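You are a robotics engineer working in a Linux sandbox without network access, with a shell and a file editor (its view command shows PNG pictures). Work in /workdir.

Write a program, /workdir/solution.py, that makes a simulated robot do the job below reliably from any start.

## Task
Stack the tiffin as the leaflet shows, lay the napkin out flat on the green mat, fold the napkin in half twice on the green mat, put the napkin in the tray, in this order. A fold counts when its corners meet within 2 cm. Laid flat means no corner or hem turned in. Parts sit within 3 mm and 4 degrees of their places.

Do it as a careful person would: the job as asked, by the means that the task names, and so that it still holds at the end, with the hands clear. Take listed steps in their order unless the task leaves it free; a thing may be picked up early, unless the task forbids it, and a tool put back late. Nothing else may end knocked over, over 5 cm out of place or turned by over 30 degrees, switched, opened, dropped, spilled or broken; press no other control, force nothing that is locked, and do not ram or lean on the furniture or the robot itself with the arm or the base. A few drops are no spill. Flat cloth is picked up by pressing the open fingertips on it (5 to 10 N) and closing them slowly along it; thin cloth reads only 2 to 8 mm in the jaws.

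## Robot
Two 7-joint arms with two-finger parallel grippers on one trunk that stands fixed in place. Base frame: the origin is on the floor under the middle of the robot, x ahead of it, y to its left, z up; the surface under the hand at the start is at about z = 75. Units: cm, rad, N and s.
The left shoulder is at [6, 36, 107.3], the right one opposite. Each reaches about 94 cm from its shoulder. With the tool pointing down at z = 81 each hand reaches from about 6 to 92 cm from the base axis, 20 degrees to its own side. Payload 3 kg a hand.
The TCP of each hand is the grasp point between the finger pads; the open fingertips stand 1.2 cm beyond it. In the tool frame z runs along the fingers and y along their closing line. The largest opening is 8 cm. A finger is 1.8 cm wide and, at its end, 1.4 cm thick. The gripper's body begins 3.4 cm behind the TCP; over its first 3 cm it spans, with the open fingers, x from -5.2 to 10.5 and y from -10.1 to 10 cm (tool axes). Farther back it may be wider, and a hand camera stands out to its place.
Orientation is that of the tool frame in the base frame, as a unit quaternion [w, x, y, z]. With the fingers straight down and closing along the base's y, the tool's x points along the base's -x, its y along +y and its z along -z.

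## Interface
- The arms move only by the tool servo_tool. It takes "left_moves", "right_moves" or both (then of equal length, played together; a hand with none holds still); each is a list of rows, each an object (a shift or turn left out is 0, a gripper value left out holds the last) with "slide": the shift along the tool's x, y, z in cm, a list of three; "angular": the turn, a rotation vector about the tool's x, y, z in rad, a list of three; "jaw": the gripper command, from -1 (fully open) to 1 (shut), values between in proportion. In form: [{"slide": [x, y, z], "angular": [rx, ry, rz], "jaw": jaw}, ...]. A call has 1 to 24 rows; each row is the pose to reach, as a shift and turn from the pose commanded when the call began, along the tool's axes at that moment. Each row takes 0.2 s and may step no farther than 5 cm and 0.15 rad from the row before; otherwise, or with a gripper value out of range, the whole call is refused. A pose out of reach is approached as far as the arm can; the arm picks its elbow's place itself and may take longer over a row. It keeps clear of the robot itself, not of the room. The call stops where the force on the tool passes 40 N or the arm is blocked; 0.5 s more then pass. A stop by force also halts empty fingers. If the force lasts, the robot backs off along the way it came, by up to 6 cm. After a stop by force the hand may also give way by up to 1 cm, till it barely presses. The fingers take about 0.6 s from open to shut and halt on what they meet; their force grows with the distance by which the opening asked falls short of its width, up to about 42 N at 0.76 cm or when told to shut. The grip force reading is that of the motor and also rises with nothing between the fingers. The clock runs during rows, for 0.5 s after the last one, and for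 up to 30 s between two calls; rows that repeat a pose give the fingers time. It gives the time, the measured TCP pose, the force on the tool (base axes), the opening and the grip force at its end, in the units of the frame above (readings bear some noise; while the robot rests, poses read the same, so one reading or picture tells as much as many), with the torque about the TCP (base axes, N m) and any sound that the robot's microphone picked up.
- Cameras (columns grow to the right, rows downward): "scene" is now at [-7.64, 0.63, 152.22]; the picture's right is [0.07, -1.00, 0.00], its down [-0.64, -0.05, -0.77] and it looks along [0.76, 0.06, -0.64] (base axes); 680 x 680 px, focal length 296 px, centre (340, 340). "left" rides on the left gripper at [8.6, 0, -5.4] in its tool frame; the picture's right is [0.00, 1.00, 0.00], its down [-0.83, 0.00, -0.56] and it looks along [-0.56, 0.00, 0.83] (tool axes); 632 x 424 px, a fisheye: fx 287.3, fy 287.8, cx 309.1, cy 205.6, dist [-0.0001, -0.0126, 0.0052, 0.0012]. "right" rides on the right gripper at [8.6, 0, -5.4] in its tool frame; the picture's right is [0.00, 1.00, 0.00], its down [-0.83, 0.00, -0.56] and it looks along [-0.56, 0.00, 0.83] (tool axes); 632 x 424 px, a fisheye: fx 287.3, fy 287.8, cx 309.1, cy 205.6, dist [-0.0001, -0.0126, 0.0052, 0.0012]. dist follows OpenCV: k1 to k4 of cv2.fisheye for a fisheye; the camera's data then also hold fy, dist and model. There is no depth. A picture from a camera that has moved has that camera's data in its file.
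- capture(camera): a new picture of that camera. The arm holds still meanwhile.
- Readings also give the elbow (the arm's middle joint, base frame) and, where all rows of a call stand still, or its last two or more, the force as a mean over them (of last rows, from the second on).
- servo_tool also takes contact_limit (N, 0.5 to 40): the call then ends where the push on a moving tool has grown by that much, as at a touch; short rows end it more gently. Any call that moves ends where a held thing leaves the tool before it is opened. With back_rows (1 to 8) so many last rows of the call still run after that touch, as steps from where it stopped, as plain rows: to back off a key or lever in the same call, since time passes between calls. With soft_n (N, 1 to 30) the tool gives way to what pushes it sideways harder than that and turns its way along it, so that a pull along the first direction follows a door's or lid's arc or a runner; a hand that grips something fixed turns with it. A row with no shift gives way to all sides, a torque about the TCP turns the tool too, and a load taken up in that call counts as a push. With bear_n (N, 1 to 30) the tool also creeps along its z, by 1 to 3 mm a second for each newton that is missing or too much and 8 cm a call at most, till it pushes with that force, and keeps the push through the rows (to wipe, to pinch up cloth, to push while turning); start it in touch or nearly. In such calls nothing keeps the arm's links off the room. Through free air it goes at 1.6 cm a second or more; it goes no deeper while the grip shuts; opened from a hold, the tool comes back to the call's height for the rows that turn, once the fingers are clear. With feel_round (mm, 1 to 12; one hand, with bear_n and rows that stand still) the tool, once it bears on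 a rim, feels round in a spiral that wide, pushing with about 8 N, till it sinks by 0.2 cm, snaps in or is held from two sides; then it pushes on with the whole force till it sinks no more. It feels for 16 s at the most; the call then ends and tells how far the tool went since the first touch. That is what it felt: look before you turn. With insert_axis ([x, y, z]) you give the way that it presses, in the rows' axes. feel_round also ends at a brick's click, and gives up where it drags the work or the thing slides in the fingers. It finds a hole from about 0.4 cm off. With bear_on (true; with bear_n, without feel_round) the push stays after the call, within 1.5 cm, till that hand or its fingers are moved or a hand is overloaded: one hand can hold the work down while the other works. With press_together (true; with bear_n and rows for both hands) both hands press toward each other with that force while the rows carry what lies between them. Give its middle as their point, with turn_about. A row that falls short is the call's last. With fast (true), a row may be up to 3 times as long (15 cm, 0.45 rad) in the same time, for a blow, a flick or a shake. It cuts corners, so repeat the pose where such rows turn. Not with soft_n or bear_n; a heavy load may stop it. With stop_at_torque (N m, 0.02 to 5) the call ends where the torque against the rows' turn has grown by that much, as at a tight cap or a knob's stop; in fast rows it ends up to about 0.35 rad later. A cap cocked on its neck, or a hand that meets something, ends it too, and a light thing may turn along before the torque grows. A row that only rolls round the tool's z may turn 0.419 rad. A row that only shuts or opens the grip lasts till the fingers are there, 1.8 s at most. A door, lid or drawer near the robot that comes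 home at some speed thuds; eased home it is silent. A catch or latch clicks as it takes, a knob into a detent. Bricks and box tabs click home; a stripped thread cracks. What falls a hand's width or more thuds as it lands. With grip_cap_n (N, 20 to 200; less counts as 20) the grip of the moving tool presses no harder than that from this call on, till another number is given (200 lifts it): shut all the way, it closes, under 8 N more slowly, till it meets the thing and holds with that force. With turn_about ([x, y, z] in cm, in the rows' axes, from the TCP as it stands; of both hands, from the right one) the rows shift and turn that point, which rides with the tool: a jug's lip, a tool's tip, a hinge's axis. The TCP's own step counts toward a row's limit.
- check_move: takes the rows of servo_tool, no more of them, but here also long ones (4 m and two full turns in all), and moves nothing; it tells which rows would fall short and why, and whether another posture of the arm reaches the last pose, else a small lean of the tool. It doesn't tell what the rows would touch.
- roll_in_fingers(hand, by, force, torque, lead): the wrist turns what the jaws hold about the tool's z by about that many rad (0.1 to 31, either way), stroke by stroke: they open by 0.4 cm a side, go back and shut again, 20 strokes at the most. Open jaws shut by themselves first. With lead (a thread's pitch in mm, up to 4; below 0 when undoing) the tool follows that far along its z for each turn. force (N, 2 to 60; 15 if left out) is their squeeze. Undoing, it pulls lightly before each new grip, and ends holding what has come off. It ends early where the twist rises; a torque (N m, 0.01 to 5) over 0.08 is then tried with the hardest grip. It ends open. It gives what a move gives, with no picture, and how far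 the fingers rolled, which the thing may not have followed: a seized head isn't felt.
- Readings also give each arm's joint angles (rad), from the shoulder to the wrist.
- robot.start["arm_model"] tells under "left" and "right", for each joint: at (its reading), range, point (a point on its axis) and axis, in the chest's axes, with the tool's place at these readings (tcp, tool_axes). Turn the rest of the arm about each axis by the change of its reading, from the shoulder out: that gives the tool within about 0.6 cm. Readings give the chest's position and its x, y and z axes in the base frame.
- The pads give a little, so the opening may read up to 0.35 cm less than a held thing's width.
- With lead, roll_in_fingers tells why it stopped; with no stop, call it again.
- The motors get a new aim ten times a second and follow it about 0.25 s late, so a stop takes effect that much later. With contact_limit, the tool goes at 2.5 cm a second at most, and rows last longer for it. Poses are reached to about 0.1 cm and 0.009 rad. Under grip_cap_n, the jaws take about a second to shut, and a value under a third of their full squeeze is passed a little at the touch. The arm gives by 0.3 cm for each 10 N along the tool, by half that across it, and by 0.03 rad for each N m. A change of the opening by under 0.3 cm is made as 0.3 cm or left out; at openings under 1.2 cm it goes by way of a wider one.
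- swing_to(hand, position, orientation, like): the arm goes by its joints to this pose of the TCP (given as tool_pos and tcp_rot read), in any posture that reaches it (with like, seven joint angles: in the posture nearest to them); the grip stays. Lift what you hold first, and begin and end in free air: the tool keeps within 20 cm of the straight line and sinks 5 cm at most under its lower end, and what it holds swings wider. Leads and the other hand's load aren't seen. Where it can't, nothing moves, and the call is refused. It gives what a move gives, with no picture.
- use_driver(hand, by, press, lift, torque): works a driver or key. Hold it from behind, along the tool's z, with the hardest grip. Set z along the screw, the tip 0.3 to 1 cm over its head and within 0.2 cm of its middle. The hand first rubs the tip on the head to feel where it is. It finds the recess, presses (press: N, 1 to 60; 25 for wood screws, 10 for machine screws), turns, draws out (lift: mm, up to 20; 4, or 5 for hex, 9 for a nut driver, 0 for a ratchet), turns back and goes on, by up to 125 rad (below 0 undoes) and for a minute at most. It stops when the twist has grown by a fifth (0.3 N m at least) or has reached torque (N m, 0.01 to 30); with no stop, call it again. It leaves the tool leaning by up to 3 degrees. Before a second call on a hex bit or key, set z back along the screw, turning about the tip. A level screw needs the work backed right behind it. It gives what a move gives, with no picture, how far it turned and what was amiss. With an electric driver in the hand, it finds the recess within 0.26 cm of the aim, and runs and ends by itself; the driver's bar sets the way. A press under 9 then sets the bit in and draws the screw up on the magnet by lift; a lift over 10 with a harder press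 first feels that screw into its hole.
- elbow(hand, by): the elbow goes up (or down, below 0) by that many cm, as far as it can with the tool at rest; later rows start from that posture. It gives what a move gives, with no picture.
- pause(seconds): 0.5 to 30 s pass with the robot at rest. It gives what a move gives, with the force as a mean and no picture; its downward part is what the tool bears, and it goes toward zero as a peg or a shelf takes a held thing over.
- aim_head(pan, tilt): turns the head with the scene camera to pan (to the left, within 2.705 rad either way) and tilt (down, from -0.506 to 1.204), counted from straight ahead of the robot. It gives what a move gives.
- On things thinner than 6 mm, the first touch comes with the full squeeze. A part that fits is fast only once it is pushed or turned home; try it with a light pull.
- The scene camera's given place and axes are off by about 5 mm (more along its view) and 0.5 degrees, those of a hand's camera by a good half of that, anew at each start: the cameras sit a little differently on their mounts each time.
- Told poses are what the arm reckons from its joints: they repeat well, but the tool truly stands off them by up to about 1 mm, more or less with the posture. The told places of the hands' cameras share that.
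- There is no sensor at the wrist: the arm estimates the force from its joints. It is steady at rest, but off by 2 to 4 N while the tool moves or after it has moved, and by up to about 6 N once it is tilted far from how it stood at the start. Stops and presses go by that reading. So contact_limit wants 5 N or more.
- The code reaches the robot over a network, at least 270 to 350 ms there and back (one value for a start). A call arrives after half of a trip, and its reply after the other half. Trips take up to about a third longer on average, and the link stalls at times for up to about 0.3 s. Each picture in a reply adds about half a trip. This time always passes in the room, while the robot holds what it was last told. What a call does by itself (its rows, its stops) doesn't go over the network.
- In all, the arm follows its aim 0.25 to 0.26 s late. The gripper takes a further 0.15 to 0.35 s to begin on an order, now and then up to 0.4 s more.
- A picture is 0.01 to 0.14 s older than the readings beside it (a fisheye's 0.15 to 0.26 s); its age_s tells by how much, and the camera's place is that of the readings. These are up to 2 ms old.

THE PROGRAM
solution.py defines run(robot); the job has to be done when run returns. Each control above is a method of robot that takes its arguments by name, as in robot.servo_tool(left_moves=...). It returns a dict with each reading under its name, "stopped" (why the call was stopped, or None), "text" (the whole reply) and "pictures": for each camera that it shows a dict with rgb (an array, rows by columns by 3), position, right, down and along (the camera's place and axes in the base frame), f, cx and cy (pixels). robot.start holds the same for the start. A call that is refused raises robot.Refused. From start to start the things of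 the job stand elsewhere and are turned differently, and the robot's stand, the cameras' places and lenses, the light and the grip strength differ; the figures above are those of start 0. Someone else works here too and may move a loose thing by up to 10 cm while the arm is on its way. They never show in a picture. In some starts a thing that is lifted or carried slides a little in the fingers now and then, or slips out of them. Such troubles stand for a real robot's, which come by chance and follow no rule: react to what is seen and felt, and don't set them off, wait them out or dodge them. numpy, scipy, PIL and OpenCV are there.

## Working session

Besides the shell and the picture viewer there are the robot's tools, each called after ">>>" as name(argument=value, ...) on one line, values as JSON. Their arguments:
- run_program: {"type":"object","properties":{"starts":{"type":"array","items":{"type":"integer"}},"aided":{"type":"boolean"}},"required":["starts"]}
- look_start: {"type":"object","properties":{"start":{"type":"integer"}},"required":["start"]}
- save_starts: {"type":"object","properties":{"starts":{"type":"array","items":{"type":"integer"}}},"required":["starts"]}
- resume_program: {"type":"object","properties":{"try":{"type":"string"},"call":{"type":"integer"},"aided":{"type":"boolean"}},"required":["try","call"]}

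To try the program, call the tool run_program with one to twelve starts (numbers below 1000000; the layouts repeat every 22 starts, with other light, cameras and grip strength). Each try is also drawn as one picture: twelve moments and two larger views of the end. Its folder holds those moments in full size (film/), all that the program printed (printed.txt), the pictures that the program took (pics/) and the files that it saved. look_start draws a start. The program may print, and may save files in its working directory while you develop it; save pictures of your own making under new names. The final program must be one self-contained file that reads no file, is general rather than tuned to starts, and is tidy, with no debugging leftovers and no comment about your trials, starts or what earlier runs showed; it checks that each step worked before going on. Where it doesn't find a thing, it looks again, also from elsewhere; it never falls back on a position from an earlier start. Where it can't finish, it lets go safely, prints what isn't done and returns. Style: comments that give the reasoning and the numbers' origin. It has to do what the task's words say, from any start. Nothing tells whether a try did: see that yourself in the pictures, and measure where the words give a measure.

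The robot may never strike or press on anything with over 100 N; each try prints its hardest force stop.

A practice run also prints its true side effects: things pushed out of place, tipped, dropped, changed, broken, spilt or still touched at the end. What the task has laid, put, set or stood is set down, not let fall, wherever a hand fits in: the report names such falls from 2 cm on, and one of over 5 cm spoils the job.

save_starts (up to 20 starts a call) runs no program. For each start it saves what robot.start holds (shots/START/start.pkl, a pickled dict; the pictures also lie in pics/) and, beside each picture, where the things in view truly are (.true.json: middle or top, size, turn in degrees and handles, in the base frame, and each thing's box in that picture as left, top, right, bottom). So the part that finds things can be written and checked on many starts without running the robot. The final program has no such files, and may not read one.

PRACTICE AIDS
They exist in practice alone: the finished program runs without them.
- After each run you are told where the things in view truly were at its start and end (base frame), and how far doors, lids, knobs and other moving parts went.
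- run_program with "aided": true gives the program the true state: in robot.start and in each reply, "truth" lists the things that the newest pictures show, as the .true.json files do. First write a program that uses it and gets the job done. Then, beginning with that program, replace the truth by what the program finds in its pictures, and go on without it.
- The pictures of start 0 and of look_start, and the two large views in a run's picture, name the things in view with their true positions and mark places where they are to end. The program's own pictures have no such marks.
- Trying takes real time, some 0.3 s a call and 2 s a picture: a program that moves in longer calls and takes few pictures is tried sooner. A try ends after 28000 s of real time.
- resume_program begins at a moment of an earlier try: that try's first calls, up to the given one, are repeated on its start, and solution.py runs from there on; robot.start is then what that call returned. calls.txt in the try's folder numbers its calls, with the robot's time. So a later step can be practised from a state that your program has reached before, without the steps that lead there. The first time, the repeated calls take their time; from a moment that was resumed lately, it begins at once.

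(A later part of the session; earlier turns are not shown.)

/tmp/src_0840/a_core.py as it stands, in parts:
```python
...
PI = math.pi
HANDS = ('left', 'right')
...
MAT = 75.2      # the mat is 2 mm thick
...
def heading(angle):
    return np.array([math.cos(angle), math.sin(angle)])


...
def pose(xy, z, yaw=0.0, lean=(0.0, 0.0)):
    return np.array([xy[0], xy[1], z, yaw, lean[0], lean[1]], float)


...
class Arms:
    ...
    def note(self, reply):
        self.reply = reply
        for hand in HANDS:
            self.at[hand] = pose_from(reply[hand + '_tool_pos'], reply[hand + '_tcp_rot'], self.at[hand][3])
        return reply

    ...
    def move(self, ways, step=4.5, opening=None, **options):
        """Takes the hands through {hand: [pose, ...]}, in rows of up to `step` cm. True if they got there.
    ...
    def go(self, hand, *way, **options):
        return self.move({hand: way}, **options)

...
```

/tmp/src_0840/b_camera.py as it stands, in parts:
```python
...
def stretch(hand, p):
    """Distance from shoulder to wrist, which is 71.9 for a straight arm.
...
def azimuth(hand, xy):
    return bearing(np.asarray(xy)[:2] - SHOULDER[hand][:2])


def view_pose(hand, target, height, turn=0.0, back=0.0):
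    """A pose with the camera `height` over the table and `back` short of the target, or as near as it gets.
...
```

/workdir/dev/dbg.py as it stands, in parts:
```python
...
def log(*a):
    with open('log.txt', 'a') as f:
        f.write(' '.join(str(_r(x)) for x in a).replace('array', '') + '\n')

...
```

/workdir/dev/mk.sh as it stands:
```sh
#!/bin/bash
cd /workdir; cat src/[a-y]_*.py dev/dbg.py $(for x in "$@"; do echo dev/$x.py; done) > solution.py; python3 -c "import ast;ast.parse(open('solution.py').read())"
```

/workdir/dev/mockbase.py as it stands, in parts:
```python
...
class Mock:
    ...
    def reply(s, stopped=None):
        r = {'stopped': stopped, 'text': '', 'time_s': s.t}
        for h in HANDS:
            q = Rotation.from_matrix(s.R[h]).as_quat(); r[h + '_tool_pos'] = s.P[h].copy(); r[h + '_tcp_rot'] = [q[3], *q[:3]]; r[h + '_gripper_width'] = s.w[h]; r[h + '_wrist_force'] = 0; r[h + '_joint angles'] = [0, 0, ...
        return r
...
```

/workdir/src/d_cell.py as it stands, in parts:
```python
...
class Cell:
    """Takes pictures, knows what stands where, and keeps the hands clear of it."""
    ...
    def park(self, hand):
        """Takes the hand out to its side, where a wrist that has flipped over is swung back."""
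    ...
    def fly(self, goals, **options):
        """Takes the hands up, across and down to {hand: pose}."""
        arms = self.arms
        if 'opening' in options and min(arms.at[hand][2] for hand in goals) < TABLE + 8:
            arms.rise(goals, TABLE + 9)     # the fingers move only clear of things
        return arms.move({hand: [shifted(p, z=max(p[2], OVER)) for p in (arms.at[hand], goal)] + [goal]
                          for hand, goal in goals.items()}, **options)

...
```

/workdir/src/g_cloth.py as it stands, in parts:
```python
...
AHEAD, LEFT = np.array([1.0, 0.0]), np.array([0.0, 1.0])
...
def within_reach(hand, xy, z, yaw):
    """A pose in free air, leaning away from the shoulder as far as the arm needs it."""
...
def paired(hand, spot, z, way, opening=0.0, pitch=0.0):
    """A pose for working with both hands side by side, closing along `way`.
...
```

View /workdir/v/a.png

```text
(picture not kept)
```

```bash
cd /workdir && for s in 76 85 86 107; do echo == $s; sed 's/  */ /g; s/ sides.*//; s/(the readings.*//' runs/066_start$s/log.txt | grep -v "^mat\|gather True\|lay True\|^VAR" | cut -c1-190 | tail -n +4 | head -34; done
```

```text
== 76
tip right ([ 83.22 -24.16] [-0.81 0.58] 0.8)
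 pic12 l t87 46.3,-9.3,3.9 49.7,-2.6,0.1 65.3,3.4,0.1 54.8,-0.9,0.0 open 0.33 top 4.8
tips 198.68 ((2.86 0.0) (1.46 0.64) (5.47 0.48) (21.04 0.76) (25.01 0.94) (19.29 0.0))
second ([65.06 3.3 ] [0.69 0.72] 0.94) [63.03 2.01 76.55 0.62 0. 0. ] 4.5
tight 22.67 27.73 (0.2 -4.3 0.0) (1.5 0.9 0.3)
 pic13 r t138 77.1,-18.1,1.6 61.6,-6.6,0.4 76.5,14.5,3.5 57.2,-2.5,0.1 open 0.46 top 4.1
tips 317.22 ((23.54 0.83) (30.31 0.29) (26.3 0.42) (13.47 0.0) (8.61 0.62) (2.18 0.18))
second ([57.47 -2.5 ] [-1. -0.01] 0.83) [59.97 -1.75 76.55 0.7 0. 0. ] 4.5
tight 21.41 21.77 (1.1 -3.9 0.3) (0.9 1.7 -0.7)
 pic14 r t202 51.2,-9.9,1.0 58.9,4.0,0.1 78.7,12.7,0.5 77.0,-10.7,1.4 open 0.68 top 3.0
> draw_home
drag {'left': ([54.22, 7. ]), 'right': ([51.35, -9.75])} [-2.15 8.94]
 pic15 r t225 47.6,-2.5,0.5 58.2,4.4,0.1 78.5,12.7,0.6 72.7,-9.3,1.4 open 0.65 top 3.0
 pic16 r t229 47.6,-2.5,0.5 58.2,4.4,0.1 78.5,12.7,0.6 72.7,-9.3,1.4 open 0.65 top 3.0
drag {'left': ([50.67, 10.38]), 'right': ([47.8 , -2.24])} [ 3.5 12.27]
 pic17 r t250 46.0,7.4,0.7 55.9,7.6,0.1 78.6,12.8,0.6 67.2,-8.0,1.4 open 0.59 top 2.9
draw_home {'left': ([53.32, 17.22]), 'right': ([46.2 , 7.47])}
 pic18 l t260 46.0,7.4,0.7 55.9,7.6,0.1 78.6,12.8,0.6 67.2,-8.0,1.4 open 0.59 top 2.9
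> open_up
tip right ([46.16 7.38] [-0.99 -0.13] 0.95)
 pic19 l t298 44.8,-11.2,2.6 58.2,4.8,1.9 73.0,4.3,0.5 57.2,-0.5,0.1 open 0.35 top 4.4
tips 227.34 ((0.25 0.0) (32.1 0.28) (28.88 0.0) (21.54 0.27))
second ([59.43 4.59] [-0.07 1. ] 0.27) [59.23 1.5 76.55 0.82 0. 0. ] 4.5
tight 19.61 22.34 (1.2 -3.9 0.4) (0.8 0.3 1.3)
 pic20 r t348 76.4,-10.6,0.5 75.6,13.1,6.1 71.3,23.6,-0.1 57.4,2.5,0.1 open 0.57 top 6.1
tips 362.65 ((20.47 0.36) (22.51 0.3) (9.26 0.0) (5.83 0.0) (11.36 0.57))
 pic21 r t367 76.5,-10.6,0.5 79.6,10.5,2.3 71.5,23.5,-0.2 57.4,2.5,0.1 open 0.6 top 4.1
 pic22 r t370 76.5,-10.6,0.5 79.6,10.5,2.3 71.5,23.5,-0.2 57.4,2.5,0.1 open 0.6 top 4.1
> draw_home
draw_home {'left': ([70.95, 23.09]), 'right': ([59.95, -0.16])}
 pic23 l t380 76.5,-10.6,0.5 79.6,10.5,2.3 71.5,23.5,-0.2 57.4,2.5,0.1 open 0.6 top 4.1
GIVEUP time
== 85
tip right ([ 75.05 -13.83] [-0.93 0.37] 0.74)
 pic12 l t85 60.9,14.8,2.9 57.7,28.8,0.9 51.8,11.1,0.1 38.5,10.4,2.3 open 0.48 top 4.7
tips 330.02 ((0.61 0.0) (24.68 0.57) (28.73 0.89) (22.31 0.66))
second ([58.07 28.61] [0.64 0.77] 0.89) [55.68 27.62 76.55 0.77 0. 0. ] 4.5
tight 26.33 29.89 (-0.7 0.5 0.7) (0.3 1.5 0.0)
 pic13 r t133 61.6,15.9,0.1 75.8,22.5,3.1 58.9,5.1,0.5 72.9,-1.8,0.5 open 0.43 top 3.1
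tips 277.78 ((23.57 0.86) (27.03 0.0) (7.55 0.0) (4.85 0.85) (18.92 0.78))
second ([59.37 4.97] [-1. -0.09] 0.86) [61.96 5.8 76.55 0.81 0. 0. ] 4.5
 !! 149.2 ['stopped in row 15 (right hand): the force on the tool passed its limit at 40 N 
tight 21.45 22.85 (-0.3 -2.8 1.2) (-0.1 2.5 0.3)
 pic14 l t197 67.7,17.7,0.6 76.5,33.8,0.1 81.7,9.0,0.6 64.0,13.9,0.8 open 0.4 top 3.4
> open_up
tip right ([63.18 8.3 ] [-0.67 -0.74] 0.71)
 pic15 l t234 55.0,22.5,0.3 50.1,31.9,1.0 54.1,8.1,0.8 35.9,6.8,0.2 open 0.39 top 5.4
tips 249.58 ((1.08 0.37) (5.68 0.31) (15.18 0.34) (22.93 0.7) (27.24 0.0) (4.52 0.0))
second ([58.72 17. ] [ 0.96 -0.27] 0.7) [55.86 17.64 76.55 0.39 0. 0. ] 4.5
tight 21.11 24.6 (-0.8 -3.3 1.1) (0.5 3.1 -0.2)
 pic16 r t283 73.5,23.9,0.9 59.5,23.6,0.9 62.4,7.8,0.5 70.7,-1.5,1.3 open 0.53 top 4.6
tips 332.1 ((24.08 0.35) (24.87 0.46) (23.13 0.18) (7.2 0.7) (4.84 0.8) (15.73 0.82))
 pic17 l t301 73.0,23.6,0.3 59.5,23.6,0.9 62.4,7.8,0.5 70.7,-1.5,1.3 open 0.54 top 3.6
> open_up
tip right ([60.34 23.88] [-0.57 0.82] 0.83)
 pic18 l t337 54.6,21.0,0.5 36.9,8.0,3.6 50.9,19.2,0.3 61.2,26.5,0.1 open 0.51 top 4.2
tips 351.0 ((0.75 0.0) (4.35 0.13) (20.86 0.59) (30.51 0.81) (21.51 0.17))
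second ([62.59 25.85] [0.9 0.43] 0.81) [60.81 24.2 76.55 0.61 0. 0. ] 4.5
tight 28.22 30.02 (-1.6 -0.2 -0.3) (0.4 1.3 -1.0)
 pic19 r t388 58.6,13.5,1.6 75.7,-5.2,-0.1 57.7,10.2,0.1 76.2,23.5,0.3 open 0.44 top 2.6
tips 287.07 ((29.09 0.52) (7.1 0.35) (5.03 0.51) (20.31 0.52))
second ([57.4 12.9] [-0.97 0.25] 0.52) [59.97 12.48 76.74 0.47 0.22 0.11] 4.5
 joints l (75.63 22.01 78.19) (-2.33 -1.19 2.22 1.38 1.1 1.15 0.77) (32.33 17.9 114.28)
 joints r (61.34 -2.18 99.05) (0.83 0.52 -0.37 1.55 0.25 1.3 0.2) (23.3 -21.5 130.9)
 !! 390.2 ['right hand out of reach, approached as far as the arm can: row 2 (row 2: the arm would meet the other arm; short by 2.2 cm and 0.087 rad)']
 . gather False (0.18 5.38)
 pic20 l t407 58.6,13.5,1.6 75.7,-5.2,-0.1 57.7,10.2,0.1 76.7,23.7,0.5 open 0.45 top 2.2
== 86
tip right ([ 83.18 -14.16] [-0.8 0.6] 0.81)
 pic12 l t84 38.4,-0.7,3.5 41.7,7.7,-0.1 56.4,14.8,0.1 41.9,11.5,-0.1 open 0.37 top 4.7
tips 229.03 ((3.23 0.28) (1.73 0.0) (17.4 0.63) (24.64 0.93) (17.32 0.0))
second ([56.09 14.65] [0.73 0.68] 0.93) [55.01 12.24 76.55 0.71 0. 0. ] 3.69
tight 22.26 26.91 (0.5 -3.0 -1.3) (1.1 3.5 -0.9)
 pic13 r t133 74.1,-11.9,0.1 61.4,2.1,0.2 76.7,24.3,2.4 57.4,8.2,0.1 open 0.46 top 3.6
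tips 306.45 ((22.55 0.84) (33.42 0.0) (30.7 0.0) (8.64 0.48) (5.4 0.0))
second ([57.52 8.38] [-0.99 0.17] 0.84) [60.35 8.62 76.55 0.65 0. 0. ] 4.5
tight 20.43 21.29 (1.9 -0.8 -0.4) (-0.1 3.9 -0.1)
 pic14 l t190 51.2,0.8,0.9 61.3,6.1,0.1 77.3,24.3,0.9 76.7,-0.2,1.4 open 0.56 top 2.1
> draw_home
drag {'left': ([55.77, 14.3 ]), 'right': ([51.14, 0.93])} [-3.89 12.31]
 pic15 l t227 47.6,8.3,0.4 61.3,6.1,0.1 78.0,24.1,1.1 71.7,0.6,1.4 open 0.53 top 2.1
 pic16 l t230 47.6,8.3,0.4 61.3,6.1,0.1 78.0,24.1,1.1 71.7,0.6,1.4 open 0.53 top 2.1
drag {'left': ([49.77, 15.03]), 'right': ([47.64, 8.4 ])} [ 5.11 18.03]
 pic17 l t266 48.4,19.9,0.1 58.6,10.1,0.1 81.4,21.1,2.1 65.9,1.9,1.4 open 0.48 top 3.2
draw_home {'left': ([51.16, 23.41]), 'right': ([55.79, 11.54])}
 pic18 l t268 48.4,19.9,0.1 58.6,10.1,0.1 81.4,21.1,2.1 65.9,1.9,1.4 open 0.48 top 3.2
> open_up
tip right ([48.62 19.87] [-1. -0.03] 0.76)
 . gather False (8.01 0.0)
 pic19 l t305 50.3,20.1,0.7 58.6,10.1,0.1 81.5,21.0,2.1 65.7,1.9,1.4 open 0.46 top 3.3
> open_up
tip right ([50.32 20.07] [-1. -0.07] 0.46)
 pic20 l t346 37.5,-1.2,3.9 58.8,6.1,2.6 63.6,13.8,0.4 50.1,13.5,0.0 open 0.34 top 3.9
tips 237.77 ((0.52 0.25) (26.37 0.0) (30.58 0.17) (30.47 0.24) (24.47 0.33) (19.39 0.47))
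second ([56.39 14.02] [-0.06 1. ] 0.33) [55.54 11.25 76.55 0.68 0. 0. ] 4.5
tight 22.33 26.22 (1.3 -2.0 -0.1) (0.3 3.6 -0.6)
 pic21 r t395 76.3,-0.8,0.1 75.1,20.5,0.1 69.7,31.5,0.6 54.6,8.4,0.1 open 0.61 top 4.9
tips 360.15 ((24.42 0.37) (23.0 0.29) (9.55 0.55) (4.46 0.71) (11.56 0.0))
 pic22 l t413 76.3,-0.6,0.4 75.1,20.5,0.1 69.7,31.4,0.7 54.6,8.4,0.1 open 0.61 top 3.0
> draw_home
draw_home {'left': ([69.77, 31.75]), 'right': ([54.89, 8.5 ])}
 pic23 l t416 76.3,-0.6,0.4 75.1,20.5,0.1 69.7,31.4,0.7 54.6,8.4,0.1 open 0.61 top 3.0
== 107
tip right ([ 74.94 -13.85] [-0.91 0.41] 0.75)
 pic12 l t87 54.4,26.1,0.1 62.9,19.4,0.1 48.7,13.9,-0.1 38.3,10.2,1.6 open 0.4 top 4.6
tips 278.54 ((0.91 0.25) (3.25 0.0) (26.73 0.27) (27.48 0.38) (24.77 0.53))
second ([55.32 25.63] [0.29 0.96] 0.53) [54.43 23.07 76.55 0.75 0. 0. ] 4.5
tight 22.94 23.71 (0.7 -3.3 -1.2) (-0.9 4.4 1.0)
 pic13 r t136 73.8,24.1,0.7 57.2,25.4,0.1 54.6,-0.2,2.4 73.4,1.0,-0.1 open 0.74 top 4.2
tips 506.31 ((24.53 0.18) (8.88 0.49) (3.24 0.0) (18.34 0.83) (29.97 0.0))
 pic14 l t154 73.4,24.1,0.5 57.2,25.4,0.1 54.6,-0.2,2.4 73.4,1.0,-0.1 open 0.77 top 2.5
> draw_home
draw_home {'left': ([57.51, 25.25]), 'right': ([54.51, -0.88])}
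 pic15 l t156 73.4,24.1,0.5 57.2,25.4,0.1 54.6,-0.2,2.4 73.4,1.0,-0.1 open 0.77 top 2.5
> open_up
tip right ([57.34 25.14] [-0.6 0.8] 0.88)
 pic16 l t191 57.4,16.6,0.8 37.0,9.5,2.1 49.6,17.1,-0.1 56.2,32.6,1.0 open 0.43 top 3.8
tips 287.83 ((5.15 0.28) (23.03 0.72) (30.59 0.67) (0.7 0.0))
second ([59.37 15.5 ] [ 0.96 -0.28] 0.72) [56.89 15.42 76.55 0.3 0. 0. ] 4.5
tight 21.03 22.18 (0.7 -2.2 -1.1) (-0.8 2.1 0.4)
 joints l (63.46 22.08 83.61) (-2.58 -0.47 2.85 2.22 0.21 0.24 1.7) (25.29 26.62 131.88)
 joints r (64.44 0.44 82.89) (1.06 0.76 -0.51 1.8 0.39 0.48 -1.2) (22.82 -14.39 125.18)
 !! 222.1 ['left hand out of reach, approached as far as the arm can: row 20 (row 20: the arm would meet the other arm; short by 1.1 cm and 0.017 rad)']
 joints l (63.74 22.12 83.39) (-2.58 -0.48 2.85 2.22 0.21 0.22 1.7) (25.5 26.49 131.7)
 joints r (65.33 0.38 82.34) (1.03 0.79 -0.5 1.78 0.4 0.47 -1.2) (23.39 -14.41 124.5)
 !! 223.2 ['left hand out of reach, approached as far as the arm can: row 1 (row 1: the arm would meet the other arm; short by 0.7 cm and 0.0 rad)']
 . lay False (0.22 0.18)
 pic17 l t244 69.0,22.5,0.1 67.8,-0.2,2.4 66.5,17.4,0.0 54.8,25.4,0.4 open 0.41 top 2.6
> open_up
tip right ([54.59 25.33] [-0.03 1. ] 0.21)
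 pic18 l t280 47.9,18.3,-0.1 62.3,12.5,1.6 57.7,20.0,0.4 37.5,8.8,3.5 open 0.36 top 4.5
tips 255.05 ((1.25 0.51) (5.94 0.43) (27.85 0.21) (23.28 0.66) (15.24 0.0))
second ([53.84 24.95] [0.02 1. ] 0.66) [53.05 22.33 76.55 0.78 0. 0. ] 4.5
tight 21.21 22.39 (0.9 -3.3 -0.7) (-0.1 2.8 2.9)
 pic19 r t328 71.0,15.5,2.4 62.9,24.2,3.4 75.1,24.3,0.2 76.4,0.8,0.8 open 0.32 top 3.7
tips 160.05 ((23.96 0.0) (17.11 0.14) (8.09 0.0) (3.16 0.63) (9.47 0.0) (13.34 0.14))
 pic20 l t346 80.7,15.6,1.1 62.9,24.2,3.4 74.9,24.4,0.1 76.1,0.6,0.9 open 0.41 top 3.4
```

```bash
cd /workdir && cat > dev/x12.py <<'EOF'
import os, re
START = int(re.search(r'start(\d+)', os.getcwd())[1]); V = (START - 19) // 22
def main(robot):
    cell = Cell(robot); a = cell.arms
    cell.park('left'); cell.park('right')
    hang = 22.7
    def say(tag): log(tag, *[(np.round(a.reply[h + '_joint angles'], 1), np.round(a.reply[h + '_elbow'][1:])) for h in HANDS])
    def up():
        if V in (1, 5):
            for h in HANDS: a.note(robot.elbow(hand=h, by=10))
    def air(h, xy, z, yaw):
        if V in (3, 4) and h == 'left': yaw = min(yaw, azimuth(h, xy) + 1.3)
        if V in (2, 4, 5):
            for lean in np.arange(0, 0.6, 0.05):
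                p = pose(xy, z, yaw, heading(azimuth(h, xy)) * -lean)
                if stretch(h, p) > 46: break
            if lean: return p
        return within_reach(h, xy, z, yaw)
    a.go('right', pose((37.3, 8.5), 101, 0.6), pose((37.3, 8.5), 84, 0.6), opening=0)
    cell.fly({'left': view_pose('left', np.array([51.4, 26.]), 31, 0.1, 7)})
    cell.fly({'left': pose((55.7, 27.6), 82, 0.77)}, opening=0); say('second')
    for x, span in ((72.0, 26), (73.5, 21)):
        ends = {'left': np.array([x, 32.5]), 'right': np.array([x, 32.5 - span])}
        up()
        a.move({h: [air(h, a.at[h][:2], 101, a.at[h][3])] for h in HANDS}, step=3); say('up')
        s = dict(a.at)
        a.move({h: [air(h, s[h][:2] + (e - (hang + 5, 0) - s[h][:2]) * k, 101, s[h][3] + (PI / 2 - s[h][3]) * k) for k in (.33, .67, 1)] for h, e in ends.items()}, step=3); say('hang')
        up()
        at = lambda back, height, pitch: {h: paired(h, e - AHEAD * back, MAT + height, AHEAD, 0.0, 0.33 * pitch) for h, e in ends.items()}
        ok = a.move({h: [air(h, e - (hang + 4, 0), 99, PI / 2), at(0.57 * hang, 0.48 * hang, 0.6)[h], at(3, 6.5, 0.9)[h], at(0, 6.5, 1)[h]] for h, e in ends.items()}, step=2); say('laid %s' % ok)
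        if span > 25:
            a.go('left', pose((75.5, 32.5), 82, 1.1, heading(1.1) * -0.12))
            cell.fly({'right': view_pose('right', np.array([61., 8.]), 31, -0.3, 7)})
            log(cell.fly({'right': pose((52, 15), 82, 0.6)}), a.go('right', pose((57.6, 19.8), 82, 0.6))); say('apex')
    cell.park('left'); cell.park('right'); say('parked')
EOF
dev/mk.sh x12
```

```text
(no output)
```

>>> run_program(starts=[19,41,63,85,107,129], aided=true)

```text
start 19: the program ran to its end; ended at 65 s after 18 calls; force stops 0; side effects: none; picture: runs/067_start19/film.png
truly, at the start (base frame, cm): rice tin middle [54.1, 61.7, 77.3], turned -89.0 degrees; dal tin middle [72.5, 47.0, 77.3], turned -90.0 degrees; stew tin middle [66.6, 62.6, 77.3], turned -98.0 degrees; tiffin lid middle [79.9, 61.8, 76.7], turned -96.0 degrees; napkin middle [84.3, -13.9, 76.7], its own corners [[83.0, -4.0, 75.3], [88.5, -10.8, 75.1], [91.6, -20.3, 75.1], [76.8, -13.1, 75.1]], 26% lying open; green mat top [66.5, 22.5, 75.2], turned 90.0 degrees; tray top [54.8, -12.6, 75.5], turned -121.0 degrees; tray middle [54.8, -12.6, 76.4], turned -121.0 degrees; spice scoop middle [59.0, 78.0, 75.5], turned -20.0 degrees; salt cup middle [58.0, 86.5, 77.0], turned -90.0 degrees
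truly, at the end (base frame, cm): rice tin middle [54.1, 61.7, 77.3], turned -89.0 degrees; dal tin middle [72.5, 47.0, 77.3], turned -90.0 degrees; stew tin middle [66.6, 62.6, 77.3], turned -98.0 degrees; tiffin lid middle [79.9, 61.8, 76.7], turned -96.0 degrees; napkin middle [84.3, -13.9, 76.7], its own corners [[83.0, -4.0, 75.3], [88.5, -10.8, 75.1], [91.6, -20.3, 75.1], [76.8, -13.1, 75.1]], 26% lying open; green mat top [66.5, 22.5, 75.2], turned 90.0 degrees; tray top [54.8, -12.6, 75.5], turned -121.0 degrees; tiffin carrier middle [58.7, 47.0, 82.0], turned -90.0 degrees; spice scoop middle [59.0, 78.0, 75.5], turned -20.0 degrees

start 41: the program ran to its end; ended at 77 s after 26 calls; force stops 0; side effects: none; picture: runs/067_start41/film.png
truly, at the start (base frame, cm): rice tin middle [54.1, 61.7, 77.3], turned -89.0 degrees; dal tin middle [72.6, 47.0, 77.3], turned -90.0 degrees; stew tin middle [66.7, 62.5, 77.3], turned -98.0 degrees; tiffin lid middle [79.9, 61.8, 76.7], turned -96.0 degrees; napkin middle [84.3, -13.9, 76.7], its own corners [[83.0, -4.0, 75.3], [88.5, -10.9, 75.1], [91.6, -20.3, 75.1], [76.7, -13.1, 75.1]], 26% lying open; green mat top [66.5, 22.5, 75.2], turned 90.0 degrees; tray top [54.8, -12.6, 75.5], turned -121.0 degrees; tray middle [54.8, -12.6, 76.4], turned -121.0 degrees; spice scoop middle [59.1, 78.0, 75.5], turned -20.0 degrees; salt cup middle [58.1, 86.5, 77.0], turned -90.0 degrees
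truly, at the end (base frame, cm): rice tin middle [54.1, 61.7, 77.3], turned -89.0 degrees; dal tin middle [72.6, 47.0, 77.3], turned -90.0 degrees; stew tin middle [66.7, 62.5, 77.3], turned -98.0 degrees; tiffin lid middle [79.9, 61.8, 76.7], turned -96.0 degrees; napkin middle [84.3, -13.9, 76.7], its own corners [[83.0, -4.0, 75.3], [88.5, -10.9, 75.1], [91.6, -20.3, 75.1], [76.7, -13.1, 75.1]], 26% lying open; green mat top [66.5, 22.5, 75.2], turned 90.0 degrees; tray top [54.8, -12.6, 75.5], turned -121.0 degrees; tiffin carrier middle [58.7, 47.0, 82.0], turned -90.0 degrees; spice scoop middle [59.1, 78.0, 75.5], turned -20.0 degrees

start 63: the program ran to its end; ended at 67 s after 18 calls; force stops 0; side effects: none; picture: runs/067_start63/film.png
truly, at the start (base frame, cm): rice tin middle [54.1, 61.7, 77.3], turned -89.0 degrees; dal tin middle [72.6, 47.0, 77.3], turned -90.0 degrees; stew tin middle [66.7, 62.5, 77.3], turned -98.0 degrees; tiffin lid middle [79.9, 61.8, 76.7], turned -96.0 degrees; napkin middle [84.3, -13.9, 76.7], its own corners [[83.0, -4.0, 75.3], [88.5, -10.9, 75.1], [91.6, -20.3, 75.1], [76.7, -13.1, 75.1]], 26% lying open; green mat top [66.5, 22.5, 75.2], turned 90.0 degrees; tray top [54.8, -12.6, 75.5], turned -121.0 degrees; tiffin carrier middle [58.7, 47.0, 82.0], turned -90.0 degrees; tray middle [54.8, -12.6, 76.4], turned -121.0 degrees
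truly, at the end (base frame, cm): rice tin middle [54.1, 61.7, 77.3], turned -89.0 degrees; dal tin middle [72.6, 47.0, 77.3], turned -90.0 degrees; stew tin middle [66.7, 62.5, 77.3], turned -98.0 degrees; tiffin lid middle [79.9, 61.8, 76.7], turned -96.0 degrees; napkin middle [84.3, -13.9, 76.7], its own corners [[83.0, -4.0, 75.3], [88.5, -10.9, 75.1], [91.6, -20.3, 75.1], [76.7, -13.1, 75.1]], 26% lying open; green mat top [66.5, 22.5, 75.2], turned 90.0 degrees; tray top [54.8, -12.6, 75.5], turned -121.0 degrees; tiffin carrier middle [58.7, 47.0, 82.0], turned -90.0 degrees; spice scoop middle [59.1, 78.0, 75.5], turned -20.0 degrees

start 85: the program ran to its end; ended at 66 s after 18 calls; force stops 0; side effects: none; picture: runs/067_start85/film.png
truly, at the start (base frame, cm): rice tin middle [54.1, 61.7, 77.3], turned -89.0 degrees; dal tin middle [72.6, 47.0, 77.3], turned -90.0 degrees; stew tin middle [66.7, 62.5, 77.3], turned -98.0 degrees; tiffin lid middle [79.9, 61.8, 76.7], turned -96.0 degrees; napkin middle [84.3, -13.9, 76.7], its own corners [[83.0, -4.0, 75.3], [88.5, -10.9, 75.1], [91.6, -20.3, 75.1], [76.7, -13.1, 75.1]], 26% lying open; green mat top [66.5, 22.5, 75.2], turned 90.0 degrees; tray top [54.8, -12.6, 75.5], turned -121.0 degrees; tray middle [54.8, -12.6, 76.4], turned -121.0 degrees; tiffin carrier middle [58.7, 47.0, 82.0], turned -90.0 degrees
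truly, at the end (base frame, cm): rice tin middle [54.1, 61.7, 77.3], turned -89.0 degrees; dal tin middle [72.6, 47.0, 77.3], turned -90.0 degrees; stew tin middle [66.7, 62.5, 77.3], turned -98.0 degrees; tiffin lid middle [79.9, 61.8, 76.7], turned -96.0 degrees; napkin middle [84.3, -13.9, 76.7], its own corners [[83.0, -4.0, 75.3], [88.5, -10.9, 75.1], [91.6, -20.3, 75.1], [76.7, -13.1, 75.1]], 26% lying open; green mat top [66.5, 22.5, 75.2], turned 90.0 degrees; tray top [54.8, -12.6, 75.5], turned -121.0 degrees; tiffin carrier middle [58.7, 47.0, 82.0], turned -90.0 degrees; spice scoop middle [59.1, 78.0, 75.5], turned -20.0 degrees

start 107: the program ran to its end; ended at 65 s after 18 calls; force stops 0; side effects: none; picture: runs/067_start107/film.png
truly, at the start (base frame, cm): rice tin middle [54.1, 61.7, 77.3], turned -89.0 degrees; dal tin middle [72.6, 47.0, 77.3], turned -90.0 degrees; stew tin middle [66.7, 62.5, 77.3], turned -98.0 degrees; tiffin lid middle [79.9, 61.8, 76.7], turned -96.0 degrees; napkin middle [84.3, -13.9, 76.7], its own corners [[83.0, -4.0, 75.3], [88.5, -10.9, 75.1], [91.6, -20.3, 75.1], [76.7, -13.1, 75.1]], 26% lying open; green mat top [66.5, 22.5, 75.2], turned 90.0 degrees; tray top [54.8, -12.6, 75.5], turned -121.0 degrees; tray middle [54.8, -12.6, 76.4], turned -121.0 degrees; spice scoop middle [59.1, 78.0, 75.5], turned -20.0 degrees; salt cup middle [58.1, 86.5, 77.0], turned -90.0 degrees
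truly, at the end (base frame, cm): rice tin middle [54.1, 61.7, 77.3], turned -89.0 degrees; dal tin middle [72.6, 47.0, 77.3], turned -90.0 degrees; stew tin middle [66.7, 62.5, 77.3], turned -98.0 degrees; tiffin lid middle [79.9, 61.8, 76.7], turned -96.0 degrees; napkin middle [84.3, -13.9, 76.7], its own corners [[83.0, -4.0, 75.3], [88.5, -10.9, 75.1], [91.6, -20.3, 75.1], [76.7, -13.1, 75.1]], 26% lying open; green mat top [66.5, 22.5, 75.2], turned 90.0 degrees; tray top [54.8, -12.6, 75.5], turned -121.0 degrees; tiffin carrier middle [58.7, 47.0, 82.0], turned -90.0 degrees; spice scoop middle [59.1, 78.0, 75.5], turned -20.0 degrees

start 129: the program ran to its end; ended at 78 s after 26 calls; force stops 0; side effects: none; picture: runs/067_start129/film.png
truly, at the start (base frame, cm): rice tin middle [54.1, 61.7, 77.3], turned -89.0 degrees; dal tin middle [72.5, 47.0, 77.3], turned -90.0 degrees; stew tin middle [66.6, 62.6, 77.3], turned -98.0 degrees; tiffin lid middle [79.9, 61.8, 76.7], turned -96.0 degrees; napkin middle [84.3, -13.9, 76.7], its own corners [[83.0, -4.0, 75.3], [88.5, -10.8, 75.1], [91.6, -20.3, 75.1], [76.8, -13.1, 75.1]], 26% lying open; green mat top [66.5, 22.5, 75.2], turned 90.0 degrees; tray top [54.8, -12.6, 75.5], turned -121.0 degrees; tiffin carrier middle [58.7, 47.0, 82.0], turned -90.0 degrees; tray middle [54.8, -12.6, 76.4], turned -121.0 degrees
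truly, at the end (base frame, cm): rice tin middle [54.1, 61.7, 77.3], turned -89.0 degrees; dal tin middle [72.5, 47.0, 77.3], turned -90.0 degrees; stew tin middle [66.6, 62.6, 77.3], turned -98.0 degrees; tiffin lid middle [79.9, 61.8, 76.7], turned -96.0 degrees; napkin middle [84.3, -13.9, 76.7], its own corners [[83.0, -4.0, 75.3], [88.5, -10.8, 75.1], [91.6, -20.3, 75.1], [76.8, -13.1, 75.1]], 26% lying open; green mat top [66.5, 22.5, 75.2], turned 90.0 degrees; tray top [54.8, -12.6, 75.5], turned -121.0 degrees; tiffin carrier middle [58.7, 47.0, 82.0], turned -90.0 degrees; spice scoop middle [59.0, 78.0, 75.5], turned -20.0 degrees
```

```bash
cd /workdir && for s in 19 41 63 85 107 129; do echo == $s; sed 's/  */ /g; s/out of reach, approached as far as the arm can//' runs/067_start$s/log.txt | cut -c1-150; done
```

```text
== 19
second ([-0.5 0.4 0.6 2.4 -0.5 0.5 1.3] [ 41. 133.]) ([ 0.8 0.4 0.2 2.2 -0.1 0.5 0.5] [-22. 134.])
up ([-0.7 -0.1 0.9 2.3 0.1 0.9 0.9] [ 33. 139.]) ([ 0.7 0.1 0.2 2.2 -0. 0.9 0.4] [-28. 138.])
hang ([-0.7 -0.6 0.8 2.7 0.5 1. 1.3] [ 24. 137.]) ([ 0.6 0.1 0.2 2.1 -0. 0.9 -0.7] [-27. 138.])
laid True ([-0.1 0.6 0.1 2. -0.4 0.2 1.9] [ 38. 129.]) ([ 0.6 0.9 0. 1.4 -0.3 0.6 -0.7] [-19. 120.])
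True True
apex ([-0.3 0.8 0.4 1.5 -0.2 0.9 1.2] [ 40. 123.]) ([ 0.8 1. 0. 1.2 -0. 1. 0.2] [-14. 118.])
up ([-0.4 0.6 0.5 1.5 -0.3 1.2 1.3] [ 40. 130.]) ([ 0.8 0.8 0. 1.1 -0. 1.3 0.2] [-16. 124.])
hang ([-0.7 -0.5 0.7 2.6 0.4 0.9 1.3] [ 26. 138.]) ([ 0.7 0.3 0.2 1.9 -0.1 1. -0.7] [-24. 135.])
laid True ([-0. 0.6 0.1 2. -0.2 0.2 1.8] [ 36. 128.]) ([ 0.6 1.1 -0. 1.1 -0.3 0.8 -0.7] [-17. 115.])
parked ([-0.5 -0.6 -0.4 2.7 -0.2 1. -0.7] [ 34. 138.]) ([-0.3 -0.6 -0.6 2.7 -0.4 1.1 -0.6] [-37. 137.])
== 41
second ([-0.5 0.4 0.6 2.4 -0.5 0.5 1.3] [ 42. 133.]) ([ 0.9 0.4 0. 2.2 -0. 0.5 0.4] [-21. 134.])
 !! 20.6 ['left hand : row 1']
 !! 21.7 ['right hand : row 1']
up ([-0.5 -0.1 0.7 2.3 0.1 0.9 0.9] [ 34. 139.]) ([ 0.9 0.1 0.1 2.2 -0. 0.9 0.4] [-28. 138.])
hang ([-0.5 -0.5 0.6 2.7 0.3 0.9 1.4] [ 27. 138.]) ([ 0.8 0.1 0.1 2.1 -0. 0.9 -0.7] [-27. 137.])
 !! 28.8 ['left hand : row 1']
 !! 30.0 ['right hand : row 1']
laid True ([ 0. 0.6 0. 2. -0.2 0.2 1.7] [ 36. 129.]) ([ 0.7 0.9 -0.1 1.4 -0.2 0.6 -0.8] [-18. 120.])
True True
apex ([-0.2 0.8 0.3 1.5 -0.1 0.9 1.2] [ 39. 123.]) ([ 0.9 1. -0.1 1.2 0.1 1. 0.2] [-13. 118.])
 !! 48.0 ['left hand : row 1']
 !! 49.2 ['right hand : row 1']
up ([-0.4 0.6 0.6 1.5 -0.3 1.2 1.3] [ 41. 130.]) ([ 0.9 0.8 -0.1 1.1 0.1 1.3 0.2] [-15. 124.])
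hang ([-0.6 -0.5 0.7 2.6 0.4 0.9 1.4] [ 26. 138.]) ([ 0.8 0.3 0. 1.9 -0. 1. -0.7] [-24. 136.])
 !! 57.7 ['left hand : row 1']
 !! 58.8 ['right hand : row 1']
laid True ([-0. 0.6 0.1 2. -0.2 0.2 1.8] [ 36. 128.]) ([ 0.7 1.1 -0.1 1.1 -0.2 0.7 -0.8] [-16. 115.])
parked ([-0.5 -0.6 -0.4 2.7 -0.2 1. -0.7] [ 34. 138.]) ([-0.1 -0.7 -0.7 2.7 -0.5 1.1 -0.5] [-39. 136.])
== 63
second ([-0.1 0.4 0.3 2.4 -0.2 0.4 1.1] [ 36. 134.]) ([ 0.9 0.4 0.1 2.2 -0.1 0.5 0.4] [-21. 134.])
up ([-0.2 -0. 0.3 2.2 -0. 1. 0.9] [ 35. 139.]) ([ 0.8 0.1 0.1 2.2 -0. 0.9 0.4] [-28. 138.])
hang ([-0.2 -0.1 0.3 2.3 0. 1.5 1.6] [ 35. 139.]) ([ 0.7 0.1 0.1 2.1 -0. 0.9 -0.7] [-27. 138.])
laid True ([ 0. 0.6 0. 2. -0.1 0.2 1.7] [ 36. 129.]) ([ 0.6 0.9 -0.1 1.4 -0.2 0.6 -0.8] [-18. 120.])
True True
apex ([-0.2 0.8 0.3 1.5 -0.1 0.9 1.2] [ 39. 123.]) ([ 0.9 1. -0. 1.2 0. 1. 0.2] [-13. 118.])
up ([-0.3 0.6 0.5 1.5 -0.3 1.2 1.3] [ 40. 130.]) ([ 0.9 0.8 -0. 1.1 0. 1.3 0.2] [-15. 124.])
hang ([-0.7 -0. 0.8 2.2 0. 1.5 1.6] [ 34. 139.]) ([ 0.8 0.3 0.1 1.9 -0. 1. -0.7] [-24. 136.])
laid True ([-0. 0.6 0.1 2. -0.2 0.2 1.8] [ 36. 128.]) ([ 0.7 1.1 -0.1 1.1 -0.2 0.7 -0.8] [-16. 114.])
parked ([-0.5 -0.6 -0.4 2.7 -0.2 1. -0.7] [ 34. 138.]) ([-0.2 -0.7 -0.7 2.7 -0.4 1.1 -0.5] [-39. 136.])
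== 85
second ([-0.1 0.4 0.3 2.4 -0.2 0.4 1.1] [ 36. 134.]) ([ 0.7 0.4 0.2 2.2 -0.2 0.5 0.5] [-22. 134.])
up ([-0.2 -0.1 0.3 2.3 0. 0.9 0.9] [ 34. 139.]) ([ 0.7 0.1 0.3 2.2 -0. 0.9 0.4] [-28. 138.])
hang ([-0.2 -0.4 0.3 2.7 0.2 0.9 1.2] [ 32. 139.]) ([ 0.6 0.1 0.3 2.1 -0. 0.9 -0.7] [-28. 138.])
laid True ([ 0. 0.6 0. 2. -0.1 0.2 1.7] [ 35. 129.]) ([ 0.6 0.9 0. 1.4 -0.4 0.6 -0.7] [-19. 120.])
True True
apex ([-0.2 0.8 0.3 1.5 -0.1 0.9 1.2] [ 39. 123.]) ([ 0.8 1. 0. 1.2 -0. 1. 0.2] [-14. 118.])
up ([-0.3 0.6 0.5 1.5 -0.3 1.1 1.3] [ 40. 130.]) ([ 0.8 0.8 0. 1.1 -0. 1.3 0.2] [-16. 124.])
hang ([-0.6 -0.5 0.7 2.6 0.4 0.9 1. ] [ 26. 138.]) ([ 0.7 0.3 0.2 1.9 -0.1 1. -0.6] [-24. 136.])
laid True ([-0. 0.6 0.1 2. -0.2 0.2 1.8] [ 36. 128.]) ([ 0.6 1.1 -0. 1.1 -0.3 0.7 -0.7] [-17. 115.])
parked ([-0.5 -0.6 -0.4 2.7 -0.2 1. -0.7] [ 34. 138.]) ([-0.3 -0.6 -0.6 2.7 -0.4 1.1 -0.6] [-37. 137.])
== 107
second ([-0.5 0.4 0.6 2.4 -0.5 0.5 1.3] [ 41. 133.]) ([ 0.7 0.4 0.3 2.2 -0.2 0.5 0.5] [-22. 134.])
up ([-0.7 -0. 0.9 2.2 0. 1. 0.9] [ 34. 139.]) ([ 0.6 0.1 0.3 2.2 -0. 0.9 0.4] [-28. 138.])
hang ([-0.7 -0.1 0.8 2.3 0.1 1.5 1.2] [ 33. 139.]) ([ 0.5 0.1 0.3 2.1 -0.1 1. -0.7] [-28. 137.])
laid True ([-0. 0.6 0.1 2. -0.2 0.2 1.8] [ 36. 129.]) ([ 0.5 0.9 0.1 1.4 -0.4 0.6 -0.7] [-20. 120.])
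True True
apex ([-0.2 0.8 0.3 1.5 -0.1 0.9 1.2] [ 40. 123.]) ([ 0.8 1. 0.1 1.2 -0.1 1. 0.3] [-14. 118.])
up ([-0.4 0.6 0.5 1.5 -0.3 1.1 1.3] [ 40. 130.]) ([ 0.8 0.8 0.1 1.1 -0.1 1.3 0.3] [-16. 124.])
hang ([-0.8 -0. 0.8 2.2 0. 1.5 1.3] [ 34. 139.]) ([ 0.6 0.3 0.3 1.9 -0.1 1. -0.6] [-25. 135.])
laid True ([-0. 0.6 0.1 2. -0.2 0.2 1.8] [ 36. 128.]) ([ 0.6 1.1 0.1 1.1 -0.4 0.8 -0.7] [-18. 115.])
parked ([-0.5 -0.6 -0.4 2.7 -0.2 1. -0.7] [ 34. 138.]) ([-0.3 -0.6 -0.5 2.7 -0.3 1. -0.6] [-36. 138.])
== 129
second ([ 0. 0.3 0.1 2.4 -0.1 0.4 1. ] [ 35. 134.]) ([ 0.7 0.4 0.2 2.2 -0.2 0.5 0.5] [-22. 134.])
 !! 22.2 ['left hand : row 1']
 !! 23.4 ['right hand : row 1']
up ([-0. -0. 0.2 2.2 0. 1. 0.9] [ 35. 139.]) ([ 0.7 0.1 0.3 2.2 -0. 0.9 0.4] [-28. 138.])
hang ([-0. -0.1 0.1 2.3 0. 1.5 1.7] [ 35. 139.]) ([ 0.5 0.1 0.3 2.1 -0.1 0.9 -0.7] [-28. 138.])
 !! 30.4 ['left hand : row 1']
 !! 31.5 ['right hand : row 1']
laid True ([-0. 0.6 0.1 2. -0.2 0.2 1.8] [ 36. 129.]) ([ 0.6 0.9 0. 1.4 -0.4 0.6 -0.7] [-20. 120.])
True True
apex ([-0.2 0.8 0.3 1.5 -0.1 0.9 1.2] [ 40. 123.]) ([ 0.8 1. 0. 1.2 -0. 1. 0.2] [-14. 118.])
 !! 49.5 ['left hand : row 1']
 !! 50.7 ['right hand : row 1']
up ([-0.3 0.6 0.5 1.5 -0.3 1.1 1.3] [ 40. 130.]) ([ 0.8 0.8 0.1 1.1 -0. 1.3 0.2] [-16. 124.])
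hang ([-0.7 -0. 0.8 2.2 0. 1.5 1.6] [ 34. 139.]) ([ 0.7 0.3 0.2 1.9 -0.1 1. -0.6] [-24. 135.])
 !! 58.6 ['left hand : row 1']
 !! 59.8 ['right hand : row 1']
laid True ([-0. 0.6 0.1 2. -0.2 0.2 1.8] [ 36. 128.]) ([ 0.6 1.1 0. 1.1 -0.3 0.7 -0.7] [-17. 115.])
parked ([-0.5 -0.5 -0.3 2.7 -0.2 1. -0.7] [ 34. 138.]) ([-0.3 -0.6 -0.6 2.7 -0.4 1. -0.6] [-37. 137.])
```

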